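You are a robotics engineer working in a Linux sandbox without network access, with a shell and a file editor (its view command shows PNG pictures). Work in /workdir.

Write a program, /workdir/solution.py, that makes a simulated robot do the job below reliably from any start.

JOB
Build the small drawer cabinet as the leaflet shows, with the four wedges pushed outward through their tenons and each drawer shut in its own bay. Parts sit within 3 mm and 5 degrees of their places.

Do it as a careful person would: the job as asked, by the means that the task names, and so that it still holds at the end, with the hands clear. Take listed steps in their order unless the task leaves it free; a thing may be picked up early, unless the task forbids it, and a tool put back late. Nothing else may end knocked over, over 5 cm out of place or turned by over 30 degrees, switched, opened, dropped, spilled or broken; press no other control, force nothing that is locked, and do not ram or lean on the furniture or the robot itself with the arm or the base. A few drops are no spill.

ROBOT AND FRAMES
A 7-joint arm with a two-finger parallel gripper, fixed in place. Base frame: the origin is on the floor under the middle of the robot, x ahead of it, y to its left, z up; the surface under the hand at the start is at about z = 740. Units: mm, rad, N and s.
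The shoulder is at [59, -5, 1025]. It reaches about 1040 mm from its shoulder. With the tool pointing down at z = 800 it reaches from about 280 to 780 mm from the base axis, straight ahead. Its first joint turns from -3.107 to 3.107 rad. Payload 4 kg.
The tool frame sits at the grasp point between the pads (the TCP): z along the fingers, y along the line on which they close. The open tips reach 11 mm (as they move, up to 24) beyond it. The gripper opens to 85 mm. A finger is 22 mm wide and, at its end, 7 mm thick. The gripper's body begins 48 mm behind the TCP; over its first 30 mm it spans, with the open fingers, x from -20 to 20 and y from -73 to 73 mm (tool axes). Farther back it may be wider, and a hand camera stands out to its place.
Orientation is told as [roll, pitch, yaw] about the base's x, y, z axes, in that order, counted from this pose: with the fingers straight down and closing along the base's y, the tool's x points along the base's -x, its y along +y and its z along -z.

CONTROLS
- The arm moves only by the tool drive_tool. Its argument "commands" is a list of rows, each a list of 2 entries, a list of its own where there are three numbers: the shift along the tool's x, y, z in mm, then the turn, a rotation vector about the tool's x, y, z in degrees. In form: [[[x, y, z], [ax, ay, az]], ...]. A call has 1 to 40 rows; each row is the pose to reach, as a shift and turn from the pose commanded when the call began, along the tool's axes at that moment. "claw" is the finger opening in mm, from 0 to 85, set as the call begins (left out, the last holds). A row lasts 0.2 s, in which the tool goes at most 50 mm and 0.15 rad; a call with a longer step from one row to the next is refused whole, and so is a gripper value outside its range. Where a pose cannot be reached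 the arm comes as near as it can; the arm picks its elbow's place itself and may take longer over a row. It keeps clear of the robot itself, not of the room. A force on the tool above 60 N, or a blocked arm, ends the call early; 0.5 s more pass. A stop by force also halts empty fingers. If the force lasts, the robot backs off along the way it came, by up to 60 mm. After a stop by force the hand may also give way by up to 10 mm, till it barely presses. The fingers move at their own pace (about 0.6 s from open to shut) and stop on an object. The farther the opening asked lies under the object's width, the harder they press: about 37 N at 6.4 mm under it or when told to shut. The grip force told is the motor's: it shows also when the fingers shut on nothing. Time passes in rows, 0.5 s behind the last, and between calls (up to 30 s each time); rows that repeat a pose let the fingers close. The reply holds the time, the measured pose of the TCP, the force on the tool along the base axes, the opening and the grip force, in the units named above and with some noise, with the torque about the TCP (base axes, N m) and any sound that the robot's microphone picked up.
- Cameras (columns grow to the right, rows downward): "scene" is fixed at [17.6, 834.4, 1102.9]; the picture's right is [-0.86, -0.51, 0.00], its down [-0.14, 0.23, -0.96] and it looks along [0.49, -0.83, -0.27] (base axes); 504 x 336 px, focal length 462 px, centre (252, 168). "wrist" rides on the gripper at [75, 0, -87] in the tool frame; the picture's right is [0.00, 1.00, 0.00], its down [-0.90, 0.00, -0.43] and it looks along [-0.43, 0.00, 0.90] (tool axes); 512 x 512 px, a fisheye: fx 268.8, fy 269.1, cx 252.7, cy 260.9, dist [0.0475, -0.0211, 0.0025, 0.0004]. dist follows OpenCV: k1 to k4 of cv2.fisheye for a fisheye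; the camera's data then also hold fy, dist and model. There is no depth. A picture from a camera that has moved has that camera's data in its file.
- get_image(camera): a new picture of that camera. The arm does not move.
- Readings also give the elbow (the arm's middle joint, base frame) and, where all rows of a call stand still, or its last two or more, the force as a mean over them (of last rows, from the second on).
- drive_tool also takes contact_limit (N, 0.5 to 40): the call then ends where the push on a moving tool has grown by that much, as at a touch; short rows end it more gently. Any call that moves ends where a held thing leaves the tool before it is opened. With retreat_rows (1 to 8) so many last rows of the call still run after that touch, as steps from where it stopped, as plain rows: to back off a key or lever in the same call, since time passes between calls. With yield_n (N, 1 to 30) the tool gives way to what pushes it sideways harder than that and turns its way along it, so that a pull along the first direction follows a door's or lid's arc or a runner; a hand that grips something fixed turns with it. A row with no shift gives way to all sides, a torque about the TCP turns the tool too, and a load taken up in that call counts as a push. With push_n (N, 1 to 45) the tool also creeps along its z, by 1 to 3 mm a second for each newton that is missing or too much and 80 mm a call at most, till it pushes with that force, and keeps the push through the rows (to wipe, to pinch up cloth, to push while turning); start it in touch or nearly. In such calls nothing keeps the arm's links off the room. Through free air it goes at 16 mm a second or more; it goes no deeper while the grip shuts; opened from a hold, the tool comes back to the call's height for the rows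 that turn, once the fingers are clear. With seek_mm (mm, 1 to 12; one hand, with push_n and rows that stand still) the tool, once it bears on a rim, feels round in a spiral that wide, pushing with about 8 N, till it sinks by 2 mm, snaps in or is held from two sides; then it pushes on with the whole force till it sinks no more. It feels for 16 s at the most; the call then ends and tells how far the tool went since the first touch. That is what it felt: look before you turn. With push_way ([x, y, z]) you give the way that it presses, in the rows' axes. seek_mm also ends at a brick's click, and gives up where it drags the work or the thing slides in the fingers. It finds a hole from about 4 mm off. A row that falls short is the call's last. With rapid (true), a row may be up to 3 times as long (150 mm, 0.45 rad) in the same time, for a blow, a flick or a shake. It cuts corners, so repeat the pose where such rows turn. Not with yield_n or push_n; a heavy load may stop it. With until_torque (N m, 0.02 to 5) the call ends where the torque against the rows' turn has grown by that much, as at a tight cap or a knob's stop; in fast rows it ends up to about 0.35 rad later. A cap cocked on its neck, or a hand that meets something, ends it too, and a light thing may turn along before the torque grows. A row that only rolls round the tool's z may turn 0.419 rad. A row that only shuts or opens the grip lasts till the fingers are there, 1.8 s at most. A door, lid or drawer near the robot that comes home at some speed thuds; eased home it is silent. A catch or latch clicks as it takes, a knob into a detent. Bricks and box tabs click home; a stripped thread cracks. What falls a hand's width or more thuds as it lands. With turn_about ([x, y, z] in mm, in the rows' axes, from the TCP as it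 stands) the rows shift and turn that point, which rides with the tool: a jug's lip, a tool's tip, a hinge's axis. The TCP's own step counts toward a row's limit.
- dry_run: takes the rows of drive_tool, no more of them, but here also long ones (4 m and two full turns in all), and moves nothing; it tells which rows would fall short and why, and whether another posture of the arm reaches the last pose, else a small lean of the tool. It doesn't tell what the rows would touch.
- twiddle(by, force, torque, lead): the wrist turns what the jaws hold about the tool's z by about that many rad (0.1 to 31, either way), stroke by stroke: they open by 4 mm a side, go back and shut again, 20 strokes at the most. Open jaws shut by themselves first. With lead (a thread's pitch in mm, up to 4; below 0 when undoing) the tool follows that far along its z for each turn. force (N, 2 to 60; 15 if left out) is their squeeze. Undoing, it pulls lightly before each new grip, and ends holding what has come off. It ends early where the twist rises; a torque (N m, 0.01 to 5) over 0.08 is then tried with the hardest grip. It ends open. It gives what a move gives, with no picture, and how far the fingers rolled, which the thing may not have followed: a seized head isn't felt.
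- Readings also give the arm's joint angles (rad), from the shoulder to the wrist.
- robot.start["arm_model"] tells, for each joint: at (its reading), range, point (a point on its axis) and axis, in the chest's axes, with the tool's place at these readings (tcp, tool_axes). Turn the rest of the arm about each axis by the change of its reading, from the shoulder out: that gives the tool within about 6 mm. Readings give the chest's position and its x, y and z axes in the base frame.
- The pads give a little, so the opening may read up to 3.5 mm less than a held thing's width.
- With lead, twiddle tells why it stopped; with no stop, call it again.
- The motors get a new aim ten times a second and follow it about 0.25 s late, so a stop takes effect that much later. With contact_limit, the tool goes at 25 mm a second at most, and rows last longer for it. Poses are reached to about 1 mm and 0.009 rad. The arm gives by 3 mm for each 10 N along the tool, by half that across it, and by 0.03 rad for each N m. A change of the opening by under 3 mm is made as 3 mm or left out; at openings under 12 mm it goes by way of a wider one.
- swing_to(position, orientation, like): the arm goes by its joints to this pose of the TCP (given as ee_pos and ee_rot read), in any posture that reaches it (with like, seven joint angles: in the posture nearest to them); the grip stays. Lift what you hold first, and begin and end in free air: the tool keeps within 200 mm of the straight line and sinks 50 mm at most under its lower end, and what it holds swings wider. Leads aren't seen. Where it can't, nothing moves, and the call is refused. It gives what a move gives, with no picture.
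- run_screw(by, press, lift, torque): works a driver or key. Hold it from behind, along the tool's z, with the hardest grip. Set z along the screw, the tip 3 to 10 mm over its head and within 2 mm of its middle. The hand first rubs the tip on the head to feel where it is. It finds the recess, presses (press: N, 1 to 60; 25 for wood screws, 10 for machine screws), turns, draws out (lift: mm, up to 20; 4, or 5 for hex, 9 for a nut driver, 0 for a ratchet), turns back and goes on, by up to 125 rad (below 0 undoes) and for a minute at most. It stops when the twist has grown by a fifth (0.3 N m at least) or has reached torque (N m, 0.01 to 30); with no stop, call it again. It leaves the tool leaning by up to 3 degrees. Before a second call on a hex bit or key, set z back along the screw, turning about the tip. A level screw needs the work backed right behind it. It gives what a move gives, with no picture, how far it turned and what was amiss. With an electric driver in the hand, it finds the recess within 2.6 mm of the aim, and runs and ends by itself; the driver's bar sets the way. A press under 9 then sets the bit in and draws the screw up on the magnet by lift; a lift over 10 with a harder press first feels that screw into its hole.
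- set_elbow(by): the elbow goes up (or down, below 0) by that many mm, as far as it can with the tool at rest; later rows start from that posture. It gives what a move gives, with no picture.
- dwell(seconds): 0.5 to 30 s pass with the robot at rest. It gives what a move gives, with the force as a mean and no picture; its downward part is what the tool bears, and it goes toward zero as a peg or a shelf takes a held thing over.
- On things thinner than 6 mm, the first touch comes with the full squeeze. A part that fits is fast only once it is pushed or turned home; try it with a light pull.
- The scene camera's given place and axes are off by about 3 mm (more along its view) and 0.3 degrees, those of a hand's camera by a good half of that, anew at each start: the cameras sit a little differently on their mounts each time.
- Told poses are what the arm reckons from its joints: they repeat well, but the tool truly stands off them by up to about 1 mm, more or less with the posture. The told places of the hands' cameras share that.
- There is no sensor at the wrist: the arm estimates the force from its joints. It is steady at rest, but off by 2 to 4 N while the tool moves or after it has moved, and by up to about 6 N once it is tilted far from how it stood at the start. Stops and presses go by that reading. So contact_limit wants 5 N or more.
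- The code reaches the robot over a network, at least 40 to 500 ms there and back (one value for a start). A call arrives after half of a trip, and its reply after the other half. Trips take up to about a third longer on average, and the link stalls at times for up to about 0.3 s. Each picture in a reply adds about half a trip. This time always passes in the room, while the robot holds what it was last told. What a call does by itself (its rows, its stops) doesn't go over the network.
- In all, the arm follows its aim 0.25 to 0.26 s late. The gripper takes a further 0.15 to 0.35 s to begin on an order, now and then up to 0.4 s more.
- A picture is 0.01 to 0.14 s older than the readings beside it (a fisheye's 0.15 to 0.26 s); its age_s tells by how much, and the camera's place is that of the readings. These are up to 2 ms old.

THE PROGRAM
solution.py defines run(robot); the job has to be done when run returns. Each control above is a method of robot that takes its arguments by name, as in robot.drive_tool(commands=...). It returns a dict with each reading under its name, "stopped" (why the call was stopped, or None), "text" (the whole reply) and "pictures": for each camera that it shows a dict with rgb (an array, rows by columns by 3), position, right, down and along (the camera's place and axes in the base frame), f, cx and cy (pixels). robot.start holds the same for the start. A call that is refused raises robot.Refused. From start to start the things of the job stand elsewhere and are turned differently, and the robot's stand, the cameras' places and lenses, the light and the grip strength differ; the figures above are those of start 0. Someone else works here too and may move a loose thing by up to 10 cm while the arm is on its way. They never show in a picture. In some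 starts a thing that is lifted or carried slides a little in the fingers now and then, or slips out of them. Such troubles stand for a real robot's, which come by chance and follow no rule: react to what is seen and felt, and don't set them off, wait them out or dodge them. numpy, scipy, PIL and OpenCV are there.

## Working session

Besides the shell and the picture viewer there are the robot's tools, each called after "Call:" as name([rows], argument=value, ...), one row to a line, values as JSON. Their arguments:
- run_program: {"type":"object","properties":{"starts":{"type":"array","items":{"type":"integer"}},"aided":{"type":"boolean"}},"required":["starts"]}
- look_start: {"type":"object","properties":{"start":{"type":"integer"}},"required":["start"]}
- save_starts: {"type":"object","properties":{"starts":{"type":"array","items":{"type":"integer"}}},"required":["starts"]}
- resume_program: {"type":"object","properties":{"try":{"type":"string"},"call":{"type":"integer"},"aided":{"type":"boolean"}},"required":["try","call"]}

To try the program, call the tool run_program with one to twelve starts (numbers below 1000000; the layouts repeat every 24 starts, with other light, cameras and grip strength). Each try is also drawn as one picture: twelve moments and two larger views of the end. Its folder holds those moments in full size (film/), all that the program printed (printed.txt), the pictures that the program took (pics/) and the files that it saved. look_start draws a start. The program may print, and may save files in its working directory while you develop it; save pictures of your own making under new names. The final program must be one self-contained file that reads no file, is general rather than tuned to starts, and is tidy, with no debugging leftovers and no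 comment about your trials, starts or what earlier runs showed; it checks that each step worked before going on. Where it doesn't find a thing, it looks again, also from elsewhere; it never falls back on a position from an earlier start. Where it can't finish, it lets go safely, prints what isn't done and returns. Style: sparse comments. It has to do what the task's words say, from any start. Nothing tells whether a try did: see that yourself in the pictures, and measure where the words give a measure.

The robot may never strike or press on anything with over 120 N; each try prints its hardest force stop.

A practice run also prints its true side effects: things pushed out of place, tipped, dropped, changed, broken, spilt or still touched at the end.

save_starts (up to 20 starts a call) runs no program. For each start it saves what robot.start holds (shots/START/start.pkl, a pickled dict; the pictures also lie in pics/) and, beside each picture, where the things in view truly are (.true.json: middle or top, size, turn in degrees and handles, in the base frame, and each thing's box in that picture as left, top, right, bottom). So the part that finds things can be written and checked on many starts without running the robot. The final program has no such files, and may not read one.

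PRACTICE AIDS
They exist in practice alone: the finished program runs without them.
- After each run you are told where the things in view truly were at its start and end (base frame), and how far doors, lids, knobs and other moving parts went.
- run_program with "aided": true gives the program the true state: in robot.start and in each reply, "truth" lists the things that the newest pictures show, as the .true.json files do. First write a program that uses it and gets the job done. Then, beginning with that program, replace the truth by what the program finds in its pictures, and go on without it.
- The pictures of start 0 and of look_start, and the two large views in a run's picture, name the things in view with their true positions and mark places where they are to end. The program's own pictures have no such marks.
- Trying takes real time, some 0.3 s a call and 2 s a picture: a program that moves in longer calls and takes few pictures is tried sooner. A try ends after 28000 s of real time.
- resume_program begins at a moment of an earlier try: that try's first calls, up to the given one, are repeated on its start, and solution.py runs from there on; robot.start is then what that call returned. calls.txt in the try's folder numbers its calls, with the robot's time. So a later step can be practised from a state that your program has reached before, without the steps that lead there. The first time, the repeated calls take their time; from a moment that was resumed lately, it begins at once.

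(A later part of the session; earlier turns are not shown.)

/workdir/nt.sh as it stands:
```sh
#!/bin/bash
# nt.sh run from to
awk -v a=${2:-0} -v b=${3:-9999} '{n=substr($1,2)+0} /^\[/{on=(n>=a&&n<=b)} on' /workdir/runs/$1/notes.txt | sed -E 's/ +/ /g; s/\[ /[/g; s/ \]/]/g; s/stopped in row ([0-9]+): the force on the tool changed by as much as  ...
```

View /workdir/tmp/a.png

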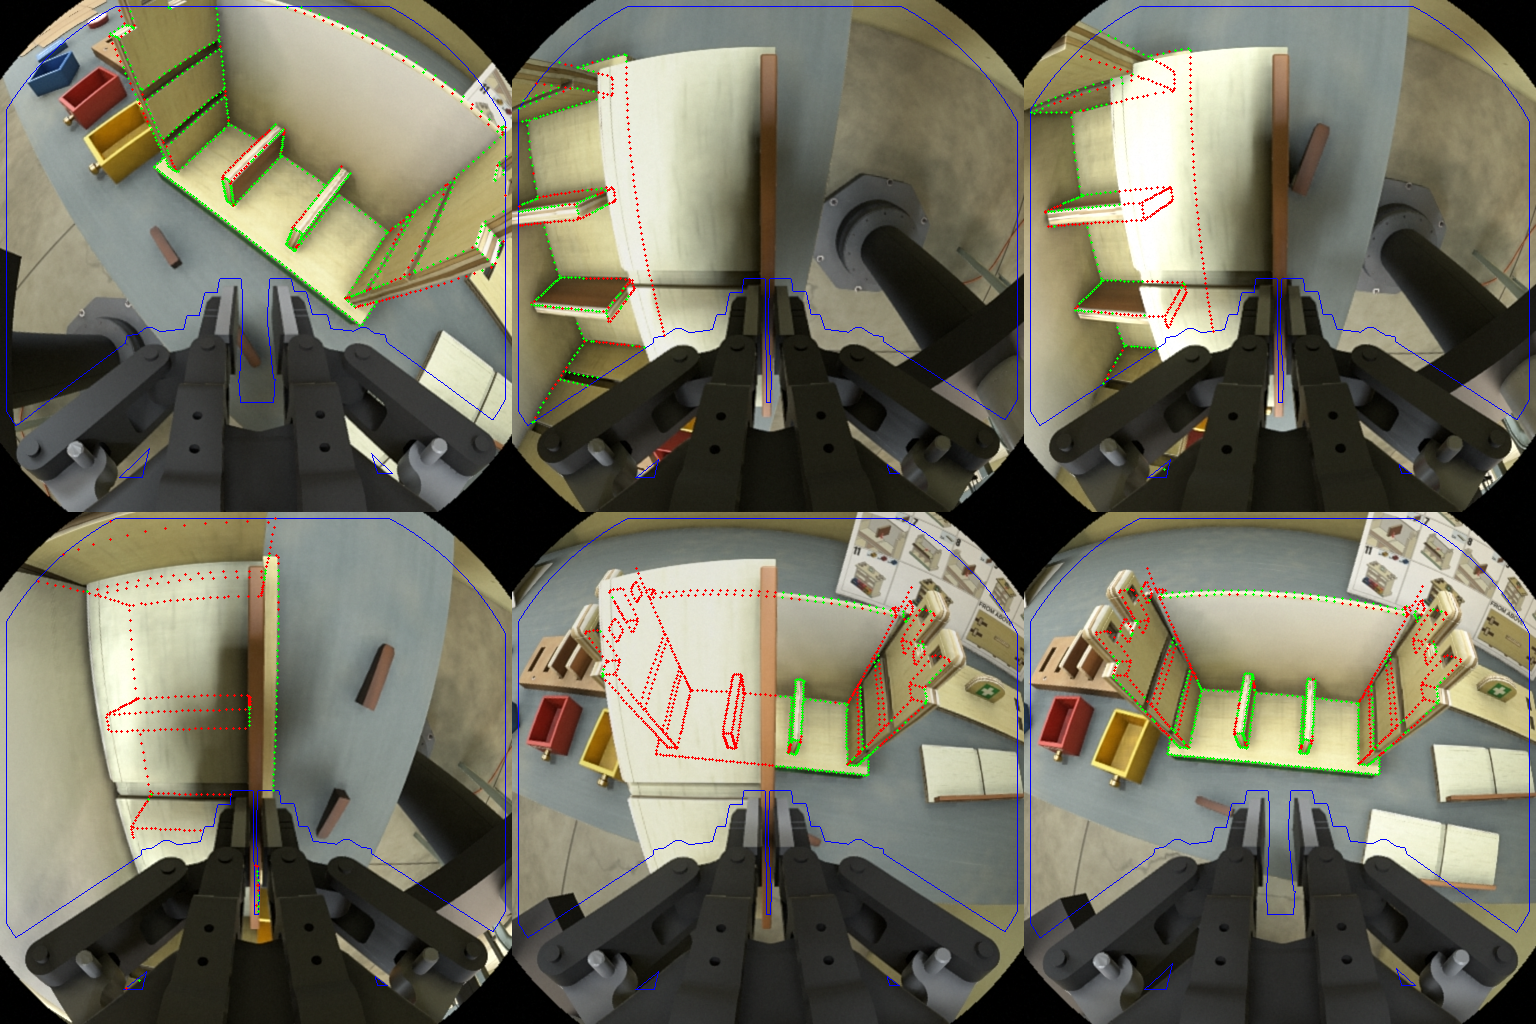

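```bash
cd /workdir && grep -E 'calibrated|height' runs/043_start54/notes.txt; W=170 ./nt.sh 043_start54 0 170 | grep  'held' | awk 'NR%3==1' | cut -c1-130; echo; for d in runs/03[2-8]_start* runs/04[03]_start*; do awk -v n=$(basename $d) '/== (lower|upper) shelf/{c=1; g=$0; gsub(/[][]/," ",g); split(g,a," "); t=a[10]} c&&/held shelf/{m=$0; gsub(/[][]/," ",m); split(m,a," "); printf "%s t%s %.2f %.2f (%.1f %.1f) (%.1f %.1f %.1f)\n", n, t, a[5],a[6],a[8],a[10],a[14],a[16],a[18]; c=0}' $d/notes.txt; done | sed 's/_start/ /' | awk '{printf "%-58s", $0; if (NR%3==0) print ""}' | tail -36
```

```text
[4 10] calibrated 0.93 [-1.59 -0.31  1.87  0.02  0.13  0.06]
[20 40] height 738.2102751105786
[39 97] held right side 0.74 0.74 312 [-0.21 0.52 -0.84 0.18 0.16 0.03] [-0.21 0.53 -1.04 0.18 0.2 0.04] nominal 
[58 142] held left side 0.79 0.8 311 [-0.56 0.46 -0.79 0.14 -0.05 -0.09] [-0.57 0.48 -1.02 0.15 -0.09 -0.09] nominal 
[76 182] held back 0.6 0.51 90 [0.79 0.05 0 0.01 -0 0.04] [-0 -0.01 0 -0.01 -0 0.03] nominal 
[83 194] held back 0.55 0.37 82 [1.36 -0.05 -0 -0.05 0 0.03] [-0 -0.05 -0 -0.04 0 0.06] nominal 
[112 271] held divider 0.28 0.29 50 [-0.21 -0.46 0 -0 -0 0.04] [-0.21 -0.5 0 -0 -0 0.04] nominal 
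[133 324] held divider 0.3 0.3 56 [-0.19 0.2 0 -0 -0 0.] [-0.19 0.22 0 -0 -0 0.] nominal 
[152 370] held divider 0.41 0.42 46 [-0.25 0.79 0 -0 -0 -0.01] [-0.24 0.92 0 -0 -0 -0.01] nominal 

032 10 t0.26 0.75 0.78 (-0.6 -1.4) (-0.8 -2.6 -0.6)       032 10 t0. 0.75 0.76 (-0.5 -1.6) (-0.5 -1.8 0.6)          032 11 t0. 0.77 0.78 (-0.2 -1.5) (-0.2 -1.6 0.5)          
032 11 t0. 0.80 0.81 (-0.1 -1.6) (-0.1 -1.7 0.6)          032 12 t0. 0.82 0.82 (-0.5 -1.1) (-0.5 -1.2 0.2)          032 12 t0. 0.79 0.79 (-0.8 -1.1) (-0.8 -1.2 0.4)          
032 13 t0. 0.80 0.80 (-0.6 -0.8) (-0.6 -1.0 0.0)          032 13 t0. 0.80 0.80 (-0.8 -0.8) (-0.9 -1.0 -0.0)         032 14 t0. 0.77 0.77 (0.2 -1.2) (0.2 -1.2 0.3)            
032 14 t0.26 0.78 0.78 (0.1 -1.3) (0.1 -1.8 -0.1)         032 17 t0. 0.78 0.79 (-0.8 -1.9) (-0.9 -2.3 -0.1)         032 17 t0. 0.77 0.78 (-0.6 -2.1) (-0.7 -2.4 0.1)          
032 19 t0. 0.75 0.76 (-0.8 -1.1) (-0.9 -1.7 -0.5)         032 19 t0. 0.77 0.77 (-0.5 -1.0) (-0.5 -1.2 0.3)          032 2 t0. 0.76 0.76 (-0.2 -1.1) (0.1 -0.1 1.8)            
032 2 t0. 0.75 0.75 (-1.1 -1.2) (-1.1 -1.3 0.6)           032 21 t0.26 0.80 0.80 (0.2 -1.6) (0.3 -1.6 0.7)          032 21 t0.26 0.54 0.78 (-1.8 -1.5) (0.5 -8.4 -0.0)        
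032 23 t0. 0.79 0.79 (0.2 0.2) (0.2 0.3 -0.0)             032 23 t0.26 0.79 0.80 (0.2 0.0) (0.2 -0.2 -0.5)          033 12 t0. 0.79 0.79 (-1.0 -1.1) (-0.9 -0.9 1.1)          
033 12 t0. 0.79 0.79 (-0.2 -0.8) (-0.2 -0.9 0.1)          036 11 t0. 0.79 0.79 (-0.4 -1.3) (-0.4 -1.4 0.3)          036 11 t0. 0.81 0.82 (-0.0 -1.1) (0.0 -1.2 0.3)           
036 13 t0. 0.78 0.77 (-0.7 -0.6) (-0.8 -0.8 0.0)          036 13 t0. 0.79 0.80 (-0.9 -1.0) (-1.0 -1.2 0.1)          036 14 t0. 0.76 0.77 (0.3 -1.6) (0.3 -1.6 0.6)            
036 14 t0. 0.79 0.79 (0.0 -1.3) (0.0 -1.3 0.6)            036 14 t0. 0.77 0.78 (0.1 -1.7) (0.2 -1.6 1.1)            036 14 t0. 0.80 0.80 (0.2 -1.3) (0.2 -1.4 0.3)            
036 14 t0. 0.79 0.79 (-0.0 -1.3) (-0.0 -1.3 0.5)          036 14 t0. 0.77 0.77 (0.4 -1.6) (0.4 -1.6 0.6)            036 14 t0. 0.76 0.77 (-0.1 -1.3) (-0.1 -1.4 0.5)          
037 10 t0.26 0.79 0.76 (0.2 -1.5) (0.7 0.8 2.5)           037 10 t0. 0.78 0.79 (-0.4 -1.4) (-0.5 -1.7 -0.0)         037 14 t0.26 0.74 0.75 (0.2 -1.2) (0.2 -1.5 0.3)          
037 14 t0.26 0.77 0.76 (-0.5 -2.3) (-0.1 -1.0 2.2)        037 19 t0. 0.73 0.75 (-0.6 -1.1) (-0.7 -1.6 -0.5)         037 19 t0. 0.76 0.77 (-0.7 -1.3) (-0.8 -1.8 -0.1)         
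037 2 t0. 0.75 0.75 (-0.0 -1.1) (0.0 -1.1 0.6)            037 2 t0. 0.75 0.75 (-1.3 -0.9) (-1.5 -1.4 0.0)           038 39 t0. 0.79 0.79 (-0.7 -1.1) (-0.8 -1.4 0.1)          
038 39 t0. 0.80 0.80 (-0.2 -1.3) (-0.2 -1.6 0.2)          038 40 t0. 0.72 0.72 (-0.4 -0.9) (-0.5 -1.1 0.3)          038 40 t0. 0.78 0.78 (-0.3 -1.2) (-0.3 -1.4 0.3)          
038 41 t0. 0.80 0.80 (-0.3 -0.6) (-0.3 -0.5 0.6)          038 41 t0. 0.77 0.77 (-0.4 -1.3) (-0.3 -1.4 0.6)          038 42 t0. 0.73 0.74 (-0.3 -1.1) (-0.2 -0.8 1.2)          
038 42 t0.26 0.77 0.78 (-0.2 -0.8) (-0.1 -0.5 0.9)        038 44 t0. 0.74 0.75 (-0.2 -1.5) (-0.3 -2.0 -0.1)         038 44 t0. 0.76 0.77 (-0.0 -2.2) (-0.1 -2.6 0.2)          
038 46 t0. 0.78 0.78 (-0.9 -1.5) (-1.0 -1.8 0.4)          038 46 t0. 0.79 0.79 (-1.0 -1.2) (-1.1 -1.4 0.1)          038 47 t0. 0.79 0.80 (-0.5 -2.3) (-0.5 -2.8 0.5)          
038 47 t0.26 0.78 0.78 (0.3 0.3) (0.3 0.4 -0.0)           040 116 t0. 0.76 0.78 (-0.3 -0.9) (-0.5 -1.4 -0.6)        040 116 t0. 0.79 0.79 (-0.6 -0.9) (-0.7 -1.1 0.2)         
040 120 t0. 0.75 0.76 (-1.3 -0.6) (-1.4 -1.0 -0.1)        040 120 t0. 0.76 0.76 (-1.2 -0.7) (-1.3 -1.0 0.0)         040 127 t0. 0.76 0.78 (0.1 -1.4) (-0.1 -1.9 -0.5)         
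040 127 t0. 0.72 0.72 (-0.1 -1.5) (-0.2 -2.1 -0.4)        040 128 t0. 0.71 0.72 (-0.5 -1.6) (-0.5 -1.7 0.2)         040 128 t0. 0.76 0.77 (-0.6 -1.4) (-0.6 -1.5 0.2)         
040 142 t0. 0.78 0.78 (0.1 -1.3) (0.1 -1.3 0.5)           040 142 t0. 0.81 0.81 (0.0 -1.3) (0.0 -1.4 0.2)           040 145 t0. 0.75 0.75 (-0.7 -1.3) (-0.7 -1.5 0.5)         
040 145 t0. 0.74 0.75 (-1.0 -1.2) (-1.1 -1.4 0.3)         040 213 t0.26 0.81 0.82 (-0.2 -1.1) (-0.4 -2.1 -0.6)      040 38 t0. 0.74 0.76 (-0.2 -1.2) (-0.3 -1.7 -0.6)         
040 38 t0.26 0.77 0.82 (-0.0 -1.3) (-0.2 -2.4 -0.8)       040 43 t0. 0.76 0.77 (-1.3 -1.1) (-1.4 -1.4 0.3)          040 43 t0. 0.77 0.80 (-0.9 -1.1) (-0.8 -1.1 0.6)          
040 45 t0.26 0.84 0.84 (-0.2 -0.9) (-0.3 -1.3 0.2)        040 45 t0.26 0.77 0.79 (0.1 -1.1) (0.3 -2.3 0.7)          043 49 t0. 0.62 0.77 (-1.1 -1.0) (-1.2 -1.3 0.8)          
043 49 t0. 0.58 0.77 (0.3 -1.9) (-1.3 -4.9 1.1)           043 50 t0. 0.78 0.79 (-1.0 -1.1) (-1.0 -1.2 0.7)          043 50 t0. 0.80 0.81 (-0.0 -0.9) (-0.1 -1.1 0.1)          
043 51 t0.26 0.78 0.74 (-0.5 -1.1) (-0.4 -0.6 0.9)        043 51 t0.26 0.77 0.72 (0.5 -1.0) (0.0 1.5 -2.8)          043 52 t0. 0.80 0.81 (-0.5 -1.2) (-0.6 -1.4 0.2)          
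043 52 t0.26 0.80 0.81 (-0.2 -0.9) (-0.4 -1.9 -0.6)       043 53 t0. 0.83 0.84 (-0.9 -2.1) (-1.0 -2.3 0.8)          043 53 t0. 0.84 0.84 (-0.5 -1.2) (-0.5 -1.2 0.7)          
043 54 t0. 0.59 0.77 (-0.6 0.8) (-2.1 -1.7 0.3)           043 54 t0. 0.62 0.78 (-0.3 1.4) (-1.9 -1.1 0.2)           043 55 t0. 0.72 0.73 (-0.5 -1.7) (-0.6 -1.9 0.4)          
043 55 t0. 0.70 0.71 (-0.2 -1.4) (-0.3 -1.8 -0.1)         043 56 t0. 0.78 0.78 (-1.0 -0.6) (-1.0 -0.6 0.7)          043 56 t0. 0.83 0.82 (-1.1 -1.8) (-1.2 -2.0 0.5)          
043 56 t0. 0.81 0.82 (-1.3 -1.6) (-1.3 -1.8 0.6)          043 57 t0. 0.73 0.74 (-1.0 -0.9) (-1.1 -1.1 -0.1)         043 57 t0. 0.70 0.73 (-0.7 -2.1) (-1.0 -2.9 -0.3)         
043 58 t0.26 0.68 0.79 (-0.4 -2.5) (-1.0 -4.9 0.4)        043 58 t0. 0.61 0.77 (-0.4 0.3) (-2.0 -2.2 0.7)           043 59 t0. 0.76 0.76 (-0.6 -0.9) (-0.6 -0.9 0.5)          
043 59 t0. 0.77 0.77 (-0.3 -1.3) (-0.2 -1.3 0.5)          
```

```bash
cd /workdir && wc -l src/* && cat src/e_plan*
```

```text
   404 src/a_geom.py
   213 src/b_see.py
   367 src/c_find.py
   342 src/d_arm.py
   434 src/e_plan.py
   479 src/f_hand.py
   474 src/g_job.py
  2713 total


# ---------------------------------------------------------------- grips and seats

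# the tool's pose in the part's frame, the offset from which the open fingers come, and the part's axis that is up
Grip = namedtuple('Grip', 'T away width opening cost up', defaults=[Z])


def grip_options(kind, base, headings, width, openings, options, rest=np.eye(4)):
    """Each option: offset towards the camera's side, height of the fingertips, tilt in degrees and cost."""
    grips, height = [], apply(rest, SHAPES[kind].corners)[:, 2].max()
    for heading, (offset, low, tilt, cost), (k, opening) in itertools.product(headings, options, enumerate(openings)):
        h, t, reach = np.radians(heading), np.radians(tilt), tip_reach(width)
        ahead = np.array([np.cos(h), np.sin(h), 0])
        at = (*base, low + reach * np.cos(t) + 11 * abs(np.sin(t))) + ahead * (offset - (reach - 8) * np.sin(t))
        away = Z * max(40.0, height - low + 14)
        if kind == 'back' and tilt < 0:
            away = ahead * (130 - offset) + 8 * Z
        grips.append(Grip(inv(rest) @ tool_pose(*at, h, t), away, width, opening, cost + 0.6 * k, rest[2, :3]))
    return grips


def tilted(offset, low, tilts, cost=0.0):
    return [(offset, low, tilt, cost + abs(tilt) / 25) for tilt in tilts]


LENGTHWISE, CROSSWISE = (0, 180), (90, -90)
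CARRY_ONLY = 10.0


def side_grips(inward):
    return [grip for heading, cost in ((inward, 0), (inward + 180, 1.5))
            for grip in grip_options('left side', (0, 0), [heading], 66, (80,), tilted(0, 155, (0, 12, -10), cost))]


def fallen_grips(kind, which, point, axis, width, low, tilts, cost=CARRY_ONLY):
    """Grips along an axis of a part that lies in one of its other rests."""
    grips = []
    for rest in (RESTS[kind][k] for k in which):
        x, y, _ = rest[:3, :3] @ axis
        headings = np.degrees(np.arctan2(y, x)) + np.array(CROSSWISE)
        grips += grip_options(kind, apply(rest, point)[:2], headings, width, [min(85, width + 14)],
                              tilted(0, low, tilts, cost), rest)
    return grips


DRAWER_GRIPS = [grip for base, headings, width, openings, options in (
    ((0, -26), (-90,), 58, (74, 68), [(0, 9, -24, 0), (0, 9, -32, 0.6), (-2, 9, -18, 0.6)]),
    ((0, -26), (90,), 58, (74, 68), [(0, 9, 48, 1.5), (0, 9, 58, 2)]),
    ((0, 0), CROSSWISE, 58, (74, 68), tilted(0, 14, (0, 20, 40, 55), 2)),
    ((-27, 0), CROSSWISE, 4, (18,), tilted(0, 20, (0, 25, 50), 4)),
    ((27, 0), CROSSWISE, 4, (18,), tilted(0, 20, (0, 25, 50), 4)),
    ((0, -36), LENGTHWISE, 6, (18,), tilted(0, 27, (0, 25, 50), 4)))
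    for grip in grip_options(DRAWERS[0], base, headings, width, openings, options)]
GRIPS = {
    'plinth': grip_options('plinth', (0, -2.5), CROSSWISE, 59.2, (62.2,), [(0, 18.3, 0, 0)]),
    'left side': side_grips(0), 'right side': side_grips(180),
    'back': grip_options('back', (0, 0), LENGTHWISE, 6, (22,),
                         [(45, 94, 0, 0.6), (25, 95, -15, 0), (18, 96, -24, 0.5), (12, 96, -30, 1)]),
    'divider': grip_options('divider', (0, 0), CROSSWISE, 9, (22,),
                            [(0, 19, 0, 0), (0, 19, -15, 0.7), (-16, 18, 33, 1), (-20, 18, 27, 1.3),
                             (-16, 18, 45, 2), (-8, 22, 18, 1), (-8, 23, 33, 1.6), (20, 19, 0, 0.8), (-20, 19, 0, 1),
                             (14, 19, -15, 1)]),
    'shelf': grip_options('shelf', (0, -36), LENGTHWISE, 6, (20,), tilted(-12, 10.5, (0,)) + tilted(0, 10.5, (15, 30, 45))),
    'top': (grip_options('top', (0, 0), LENGTHWISE, 12, (28,), tilted(0, 16, (0, 15, 30, 45)))
            + grip_options('top', (0, 0), CROSSWISE, 66, (80,), tilted(0, 15, (0, 20, 35, 45, 55, 62), 1))),
    'wedge': (grip_options('wedge', (0, -16), [90], 10, (24, 18), tilted(0, 2, (0, 12, -12, 25, 33, 40, 52)))
              + grip_options('wedge', (0, -16), [-90], 10, (24, 18), tilted(0, 2, (0, 12, 25, 33, 40, 52), CARRY_ONLY))
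              + grip_options('wedge', (0, 0), LENGTHWISE, 48, (62,),
                             tilted(0, 2, (0, 25, 40, 52, 62), CARRY_ONLY + 2) + tilted(5, 2, (33,), CARRY_ONLY + 2))),
    **dict.fromkeys(DRAWERS, DRAWER_GRIPS)}
ROLLS = (0, 25, 46, 55, 65, -27, -36, -44)
POKES = (0, 18, 36, 52, -18, -30)
for kinds, *how in ((('left side', 'right side'), (0, 1), (0, 0, 170), Y, 66, 1.5, (55, 63, 70), 2),
                    (('left side', 'right side'), (0, 1), (0, 0, 170), Y, 66, 1.5, (0, 25, -25)),
                    (('left side', 'right side'), (0, 1), (0, 0, -13), Y, 50, 1.5, (0, 25, -25), CARRY_ONLY + 3),
                    (('divider',), (1,), (0, 0, 24.5), Y, 72, 1.5, ROLLS),
                    (('divider',), (1,), (0, 0, 24.5), Z, 49, 1.5, (0, 25, 50)),
                    (('divider',), (2,), (0, 0, 24.5), X, 9, 26, ROLLS),
                    (('wedge',), (1, 2), (0, 0, 7), Y, 48, 1.5, (0, 25, 58, 65, 72)),
                    (('wedge',), (1, 2), (0, -10, 7), Z, 14, 1.5, (0, 25, 50)),
                    (('wedge',), (3,), (0, 0, 6), Y, 48, 1.5, (0, 25, 58, 65, 72)),
                    (('wedge',), (3,), (0, -16, 6), X, 10, 1.5, (0, 25, 50)),
                    (('wedge',), (4, 5), (0, 0, 8), X, 10, 22, ROLLS),
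                    (DRAWERS, (1, 2), (0, 0, 20), Y, 78, 37, ROLLS),
                    (DRAWERS, (3,), (0, 0, 20), X, 58, 32, ROLLS),
                    (DRAWERS, (4,), (0, 0, 20), X, 58, 12, ROLLS)):
    GRIPS.update({kind: GRIPS[kind] + fallen_grips(kind, *how) for kind in kinds})


def grips_for(kind, T):
    """The grips for a part that lies like this, the cheapest first."""
    return sorted((grip for grip in GRIPS[kind] if lean_of(T, grip.up) < 48), key=lambda grip: grip.cost)


def hand_at(T, grip, offset):
    """The tool's pose for a grip, drawn off by an offset that counts as if the part stood upright."""
    G, way = T @ grip.T, apply(frame(yaw=yaw_of(T)), offset)
    return shifted(G, way - G[:3, 1] * (G[:3, 1] @ way))


def pinched(grip, tool, T):
    """A part's pose in the tool's frame once the fingers have shut on it, which squares it to their pads."""
    off = inv(tool) @ T @ grip.T
    return frame(off[:3, 3] * (1, 0, 1), rot=spin(Rotation.from_matrix(off[:3, :3]).as_rotvec() * Y)) @ inv(grip.T)


def headroom(rest, grip):
    """How far over a rest a part that was taken lying otherwise has to be let go, for the hand to stay clear."""
    if lean_of(rest, grip.up) < 48:
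        return 0.0
    balls = moved_balls(rest @ grip.T, gripper_balls(grip.width))
    return max(0.0, 2.5 - (balls[:, 2] - balls[:, 3]).min()) if abs((rest @ grip.T)[2, 1]) < 0.2 else np.inf


def pusher(gap, y, z, tilt, cost):
    """A way to push a drawer, with the fingertips' leading corner at y, z in the drawer's frame."""
    T = tool_pose(0, 0, 0, -np.pi / 2, np.radians(tilt))
    return Grip(shifted(T, (0, y, z) - apply(T, (-11, 0, tip_reach(gap)))), -62 * Y, gap, gap, cost)


PUSHERS = [pusher(26, -39, 18, -36, 0), pusher(26, -39, 16, -30, 0.3), pusher(26, -39, 20, -45, 0.6),
           *[pusher(0, -55, 14, tilt, 1.5) for tilt in (-16, -22, -30)]]

# a part's pose in the plinth's frame, the turns that leave it the same, and offsets on its way in:
# where it waits, where it is lined up, and where it is let go
Seat = namedtuple('Seat', 'index name kind T turns wait ready free way')


def seats():
    def seat(name, kind, x, y, z, wait, ready, turns=(0,), yaw=0, free=(0, 0, 0)):
        way = unit(np.subtract(free, ready)).round()
        return Seat(0, name, kind, frame((x, y, 24 + z), yaw), turns, *np.array([wait, ready, free, way], float))

    steps = [seat(kind, kind, x, 0, 0, (0, 0, 34), (0, 0, 19)) for kind, x in (('right side', 105), ('left side', -105))]
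    steps.append(seat('back', 'back', 0, 37, 0, (0, 12, 164), (0, -0.7, 159), LENGTHWISE))
    steps += [seat('bottom divider', 'divider', x, -2.5, -7, (0, -10, 22), (0, 0, 11), LENGTHWISE) for x in (34.5, -34.5)]
    for level, z in (('lower', 42), ('upper', 97)):
        steps.append(seat(level + ' shelf', 'shelf', 0, -6, z, (0, -98, 0), (0, -83, 0), free=(0, -0.8, 0)))
        steps.append(seat(level + ' divider', 'divider', 0, -2.5, z + 5, (0, -10, 30), (0, 0, 22), LENGTHWISE))
    steps.append(seat('top', 'top', 0, 0, 151.2, (0, -105, 56), (0, 0, 46), LENGTHWISE))
    steps += [seat('wedge', 'wedge', 101 * k, y, 163.2, (-35 * k, 0, 34), (-34 * k, 0, 0), yaw=-90 * k)
              for y in (20, -20) for k in (1, -1)]
    steps += [seat(kind, kind, x, -5, 0, (0, -93, 8), (0, -84, 1), free=(0, -38, 0))
              for kind, x in zip(DRAWERS, (-69, 0, 69))]
    return [step._replace(index=k) for k, step in enumerate(steps)]


def entry_poses(seat):
    """From where a part is lined up to where it is guided. The back goes in one corner after the other."""
    if seat.kind == 'back':
        steps = (-2, -0.7, 159, 2), (-2, -0.7, 151, 2), (1.8, -0.5, 151, 2), (1.8, -0.5, 143.5, 2), (0, -0.2, 138, 0)
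        return [seat.T @ frame(step[:3], rot=spin(Y * np.radians(step[3]))) for step in steps]
    depths = (0, 18) if (seat.free - seat.ready) @ seat.way > 25 else (0,)
    return [shifted(seat.T, seat.ready + depth * seat.way) for depth in depths]


def assembly(filled):
    return joined([(SHAPES['plinth'], frame())] + [(SHAPES[seat.kind], seat.T) for seat in filled])


SEATS = seats()
STAGES = [assembly(SEATS[:k]) for k in range(len(SEATS) + 1)]
TOP = next(seat for seat in SEATS if seat.kind == 'top')
PUSHED = ('shelf', *DRAWERS)


class Thing:
    def __init__(self, kind, T, shape=None, racked=False):
        self.kind, self.shape, self.T = kind, shape or SHAPES[kind], T
        self.racked, self.origin, self.unsure, self.lost = racked, T, False, False

    def boxes(self):
        return [(self.T, box) for box in self.shape.boxes]

    @property
    def centre(self):
        return apply(self.T, self.shape.middle)


def release_opening(grip):
    return min(grip.opening, grip.width + 8)


def seat_pose(site, seat, turn, offset):
    return site @ shifted(seat.T @ frame(yaw=turn), offset)


class Layout:
    """What is known to stand where, and what the arm can do there. A price tells how awkward that is."""

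    def __init__(self, chain):
        self.chain, self.things, self.cabinet, self.room, self.barred, self.leaflet = chain, [], None, None, [], []
        self.walls, self.furniture = [(frame((0, 0, TABLE)), (-2000, 2000, -2000, 2000, -100, 270))], []

    def furnish(self, room):
        """The rack is fixed to the table, so it tells where the table's edges, the walls and the stores are."""
        self.room = room
        self.walls = [(room, box) for box in ((-2000, 2000, -2000, 2000, -100, 0), (860, 1000, -2000, 2000, 0, 1500),
                                              (-2000, 2000, 470, 600, 0, 1500))]
        self.furniture = [(room, (-700, -280, -150, 130, 0, 45)), (room, (-700, -420, 170, 470, 0, 270))]
        self.furniture += [(room @ T, box) for kind, T in STANDS for box in SHAPES[kind].boxes]

    def cover(self, *without):
        return self.furniture + [box for thing in self.things if thing not in without for box in thing.boxes()]

    def solids(self, *without, extra=()):
        return Boxes(self.walls + self.cover(*without) + list(extra))

    def later(self, thing, site, seat):
        """The solids round a thing when its turn comes, with some room to spare round the cabinet."""
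        stage = [(site, np.add(box, (-6, 6, -6, 6, 0, 0))) for box in STAGES[seat.index].boxes]
        return self.solids(thing, self.cabinet, extra=stage)

    def on_table(self, shape, T):
        corners = apply(inv(self.room) @ T, shape.corners)
        return (corners[:, :2] > (-270, -222)).all() and (corners[:, :2] < (840, 400)).all()

    def fallen(self, thing):
        """Whether a loose thing does not stand upright on the table."""
        return not thing.racked and (lean_of(thing.T) > 2 or abs(thing.T[2, 3] - self.room[2, 3]) > 2)

    def hazard(self, points):
        """How bad a fall from these points would be: worse from high up, and near the table's edge."""
        _, y, height = np.moveaxis(apply(inv(self.room), points), -1, 0)
        return height / 100 + 25 * np.clip((0.4 * height - y - 195) / 80, 0, 1) ** 2

    def price(self, solids, poses, gap, least, spare=3.0):
        slack = min(self.chain.slack(T) for T in poses)
        barred = sum(any(np.less(apart(T, B), (25, 6)).all() for T in poses[:2])
                     for B in self.barred if np.abs(B - poses[0]).max() < 200)
        if slack < spare or barred > 1:
            return np.inf
        clearance = solids.clearance(np.vstack([moved_balls(T, gripper_balls(gap)) for T in poses]), least + 3)
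        price = max(0, 30 - slack) / 15 + (least + 3 - clearance) / 3 + self.chain.strain(poses[0]) / 2 + 8 * barred
        return price if clearance >= least else np.inf

    def pick_price(self, T, grip, solids, least=1.0):
        poses = [hand_at(T, grip, offset) for offset in (25 * Z, *np.linspace(grip.away, 0 * Z, 4))]
        return self.price(solids, poses, grip.opening, least, least - 0.5)

    def can_pick(self, thing, solids):
        return any(self.pick_price(thing.T, grip, solids) < np.inf for grip in grips_for(thing.kind, thing.T))

    def picks(self, thing, solids):
        """The grips that a thing can be carried by, each with its price."""
        picks = [(grip.cost % CARRY_ONLY / 2 + self.pick_price(thing.T, grip, solids), grip)
                 for grip in grips_for(thing.kind, thing.T)]
        return [pick for pick in picks if pick[0] < np.inf]

    def seat_price(self, site, seat, turn, grip, solids):
        poses = [seat_pose(site, seat, turn, offset) @ grip.T
                 for offset in (seat.wait, *np.linspace(seat.ready, seat.free, 4))]
        price = self.price(solids, poses, grip.width, 0.8)
        return price + self.price(solids, poses[-1:], release_opening(grip), 0.3) / 2 if price < np.inf else price

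    def pushers(self, site, seat, solids):
        """The ways to push a drawer or a shelf home, the cheapest first."""
        grips = [grip for grip in PUSHERS if grip.width or seat.kind in DRAWERS]
        prices = [grip.cost + self.price(solids, [site @ seat.T @ shifted(grip.T, offset)
                                                  for offset in np.linspace(grip.away, -3 * Y, 4)], grip.width, 0.8)
                  for grip in grips]
        return [grips[k] for k in np.argsort(prices) if prices[k] < np.inf]

    def plans(self, T, site, seat, solids, count=3, rest=np.eye(4)):
        """The cheapest ways to take a part from a pose (None: from anywhere, in a rest) straight to its seat."""
        plans = []
        if seat.kind in DRAWERS and not self.pushers(site, seat, solids):
            return plans
        for grip in grips_for(seat.kind, rest if T is None else T):
            if grip.cost >= (plans[count - 1][0] if len(plans) >= count else np.inf) or grip.cost >= CARRY_ONLY:
                break
            price = grip.cost + (0 if T is None else self.pick_price(T, grip, solids))
            for turn in seat.turns if price < np.inf else ():
                total = price + self.seat_price(site, seat, turn, grip, solids)
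                if total < np.inf:
                    plans = sorted(plans + [(total, grip, turn)], key=lambda plan: plan[0])
        return plans

    def cheapest(self, T, site, seat, solids):
        return min((plan[0] for plan in self.plans(T, site, seat, solids, 1)), default=np.inf)

    def queue(self, kind, site):
        """The things of a kind in the order of use: those that the growing cabinet would hem in come first."""
        return sorted((t for t in self.things if t.kind == kind),
                      key=lambda t: np.linalg.norm(t.centre - site[:3, 3]) + 1000 * t.racked)

    def way_in(self, site, seat):
        """The balls of a part on its way to the seat."""
        return np.vstack([moved_balls(seat_pose(site, seat, 0, offset), SHAPES[seat.kind].balls())
                          for offset in (seat.wait, seat.ready)])

    def site_price(self, site):
        """How awkward the whole job is with the plinth here, if the loose parts were out of the way."""
        racked, total = [t for t in self.things if t.racked], 0.0
        for seat in SEATS[-3:] + SEATS[:-3]:
            stage, options = Thing('plinth', site, STAGES[seat.index]), []
            for part in [t for t in self.queue(seat.kind, site) if t in racked] or [None]:
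                others = [box for t in racked if t is not part and seat.kind not in DRAWERS for box in t.boxes()]
                if Boxes(self.furniture + others).clearance(self.way_in(site, seat)) > 4:
                    solids = Boxes(self.walls + self.furniture + others + stage.boxes())
                    options += [(price, part) for price, _, _ in self.plans(part and part.T, site, seat, solids, 1)]
                if options:
                    break
            if not options:
                return np.inf
            total, racked = total + options[0][0], [t for t in racked if t is not options[0][1]]
        return total

    def crowd(self, balls, margin, *without):
        """The loose things that lie within a margin of the balls."""
        return [t for t in self.things
                if not t.racked and t not in without and Boxes(t.boxes()).clearance(balls) < margin]

    def trapped(self, site):
        """The loose things that the plinth would lie on here, or keep the hand from before and after the back is in."""
        balls, loose = moved_balls(site, SHAPES['plinth'].balls()), [t for t in self.things if not t.racked]
        stages = [self.solids(*gone, extra=Thing('plinth', site, STAGES[k]).boxes())
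                  for k, gone in ((0, loose), (3, self.things))]
        return [t for t in self.crowd(balls, 70, self.cabinet)
                if Boxes(t.boxes()).clearance(balls) < 9 or not any(self.can_pick(t, solids) for solids in stages)]

    def hindrance(self, site):
        return sum(1 if self.can_pick(t, self.solids(t)) else 25 for t in self.trapped(site))

    def site(self):
        """The best place to move the plinth to, its price and the grip for it."""
        plinth, balls = self.cabinet, SHAPES['plinth'].balls()
        loose = [t for t in self.things if not t.racked]
        fixed, solids, here = Boxes(self.cover(*loose)), self.solids(*loose), inv(self.room) @ plinth.T
        small, large = (Boxes([box for t in loose if t is not plinth and (t.kind == 'wedge') == wedge
                               for box in t.boxes()]) for wedge in (True, False))
        grips = [grip for _, grip in self.picks(plinth, self.solids(plinth))]
        sites, best = [], (np.inf, None, None)
        for x, y, yaw in grid(span(-100, 125, 25), span(-100, 80, 20), span(-50, 50, 10)):
            site = self.room @ frame(here[:3, 3] + (x, y, 0), yaw)
            body = moved_balls(site, balls)
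            if self.on_table(SHAPES['plinth'], site) and fixed.clearance(body, 12) >= 12:
                crowded = 3 * (small.clearance(body, 9) < 9) + 7 * (large.clearance(body, 9) < 9)
                sites.append((np.hypot(x, y) / 40 + abs(yaw) / 20 + crowded, site))
        for effort, site in sorted(sites, key=lambda pair: pair[0]):
            if effort + 9 > best[0]:
                break
            carries = [(self.pick_price(site, grip, solids), grip) for grip in grips]
            price, grip = min(carries, key=lambda pair: pair[0], default=(np.inf, None))
            effort += self.hindrance(site) if price < np.inf else np.inf
            if effort + 9 < best[0]:
                best = min(best, (effort + self.site_price(site), site, grip), key=lambda option: option[0])
        return best

    def spot(self, thing, seat, site, held=None):
        """A free place from where a thing can get on to its seat, as near upright as can be, and the grip for it."""
        stage = Thing('plinth', site, STAGES[seat.index])
        lane = [(site, (-135, 135, -165 if seat.kind in DRAWERS else -65, 65, 0, 30))]
        now, later = self.solids(thing), self.later(thing, site, seat)
        picks = [(0, held)] if held else self.picks(thing, now)
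        for rest in sorted(RESTS[thing.kind], key=lambda rest: round(lean_of(rest) / 90)):
            better = [other for other in RESTS[thing.kind] if lean_of(other) < lean_of(rest) - 45]
            onward = [plan[1] for plan in self.plans(None, site, seat, Boxes(self.walls + stage.boxes()), 4, rest)]
            onward += [grip for grip in grips_for(thing.kind, rest) if any(headroom(r, grip) < 10 for r in better)]
            carries = [(price, grip, headroom(rest, grip)) for price, grip in picks if headroom(rest, grip) < 10]
            if carries and onward and lean_of(rest) < lean_of(thing.T) + 45:
                T, grip = self.place(thing, rest, carries, onward, Boxes(self.cover(thing) + lane), now, later)
                if grip:
                    return T, grip
        return None

    def place(self, thing, rest, carries, onward, taken, now, later):
        places = apply(self.room, grid(span(-240, 810, 25), span(-195, 330, 25), [0]))
        efforts = np.array([np.linalg.norm(p - thing.T[:3, 3]) / 200 + abs(self.chain.polar(p)[0] - 560) / 120
                            for p in places]) + self.hazard(places + 80 * Z) / 3
        width = np.ptp(apply(rest, thing.shape.corners), axis=0)[:2].min()
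        roomy = taken.distance(places + 10 * Z).min(0) > width / 2 + 16
        balls, best = thing.shape.balls(), (np.inf, None, None)
        least = min(price + drop / 3 for price, _, drop in carries) + min(grip.cost % CARRY_ONLY for grip in onward)
        for effort, place in sorted(zip(efforts[roomy], places[roomy].tolist()))[:400]:
            if effort + least > best[0] - 1:
                break
            for yaw in range(0, 360, 30):
                T = frame(place, yaw_of(self.room) + yaw) @ rest
                gap = taken.clearance(moved_balls(T, balls))
                if gap < 14 or not self.on_table(thing.shape, T):
                    continue
                final = min(grip.cost % CARRY_ONLY + self.pick_price(T, grip, later) for grip in onward)
                for price, grip, drop in carries:
                    price += effort + final + drop / 3 + (30 - gap) / 12
                    if price < best[0]:
                        price += self.pick_price(shifted(T, Z * drop), grip, now)
                        best = min(best, (price, shifted(T, Z * drop), grip), key=lambda spot: spot[0])
        return best[1:]

    def fingertips(self, points, solids):
        """The tool's poses with the shut fingertips at one of the points, the cheapest first."""
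        found = []
        for (k, point), (heading, tilt) in itertools.product(enumerate(points), grid(range(0, 360, 30), POKES)):
            T = tool_pose(0, 0, 0, *np.radians([heading, tilt]))
            T = shifted(T, point - apply(T, (-11 * np.sign(tilt), 0, tip_reach(0))))
            found.append((np.sqrt(k) + abs(tilt) / 30 + self.price(solids, [T, shifted(T, 30 * Z)], 0, 1.5), T))
        return [T for price, T in sorted(found, key=lambda pair: pair[0]) if price < np.inf][:60]

    def on_top(self, thing):
        """The tool's poses to press on a thing, unless it lies too steep for that."""
        balls, points = moved_balls(thing.T, thing.shape.balls()), []
        sides = (thing.T[:3, :3] * (thing.shape.hi - thing.shape.lo)).T[np.argsort(thing.shape.lo - thing.shape.hi)[:2]]
        for point in thing.centre + 0.3 * np.array(sorted(grid(*[(0, -1, 1)] * 2), key=np.linalg.norm)) @ sides:
            distance = np.linalg.norm((balls[:, :3] - point)[:, :2], axis=1)
            points.append(np.r_[point[:2], balls[distance < distance.min() + 6, 2:].sum(1).max()])
        steep = min(lean_of(thing.T, rest[2, :3]) for rest in RESTS[thing.kind]) > 25
        return [] if steep else self.fingertips(points, self.solids(thing))

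    def behind(self, thing, ahead):
        """The tool's poses to push a thing ahead from."""
        offsets = moved_balls(thing.T, thing.shape.balls())[:, :3] - thing.centre
        rear = thing.centre + offsets[np.argmin(offsets @ ahead + np.linalg.norm(np.cross(offsets, ahead), axis=1))]
        rear[2] = max(rear[2] - 4, self.room[2, 3] + 3)
        return self.fingertips([rear - gap * ahead for gap in (18, 28)], self.solids())

    def way_out(self, thing):
        """Where to touch a thing that the fingers don't get round, how to move it to where they do, and if by pressing."""
        solids, balls, options = self.solids(thing), thing.shape.balls(), []
        least = min(0, solids.clearance(moved_balls(thing.T, balls))) - 2
        for way in grid(*[span(-160, 160, 20)] * 2, [0]) @ self.cabinet.T[:3, :3].T:
            steps, end = np.linspace(0 * Z, way, 9)[1:], Thing(thing.kind, shifted(thing.T, way))
            if (way.any() and self.hazard(end.centre) < 2
                    and all(solids.clearance(moved_balls(shifted(thing.T, step), balls)) > least for step in steps)):
                count = len(self.picks(end, solids))
                options += [(np.linalg.norm(way) / 25 - min(count, 5), way)] * (count > 0)
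        ways, presses = [way for _, way in sorted(options, key=lambda option: option[0])[:30]], self.on_top(thing)
        for pressing, way in itertools.product((True, False), ways):
            for T in presses if pressing else self.behind(thing, unit(way)):
                steps = np.linspace(0 * Z, way if pressing else way + 12 * unit(way), 9)[1:]
                if self.price(solids, [shifted(T, step) for step in (*steps, steps[-1] + 30 * Z)], 0, 1.5) < np.inf:
                    return T, steps[-1], pressing
        return None
```

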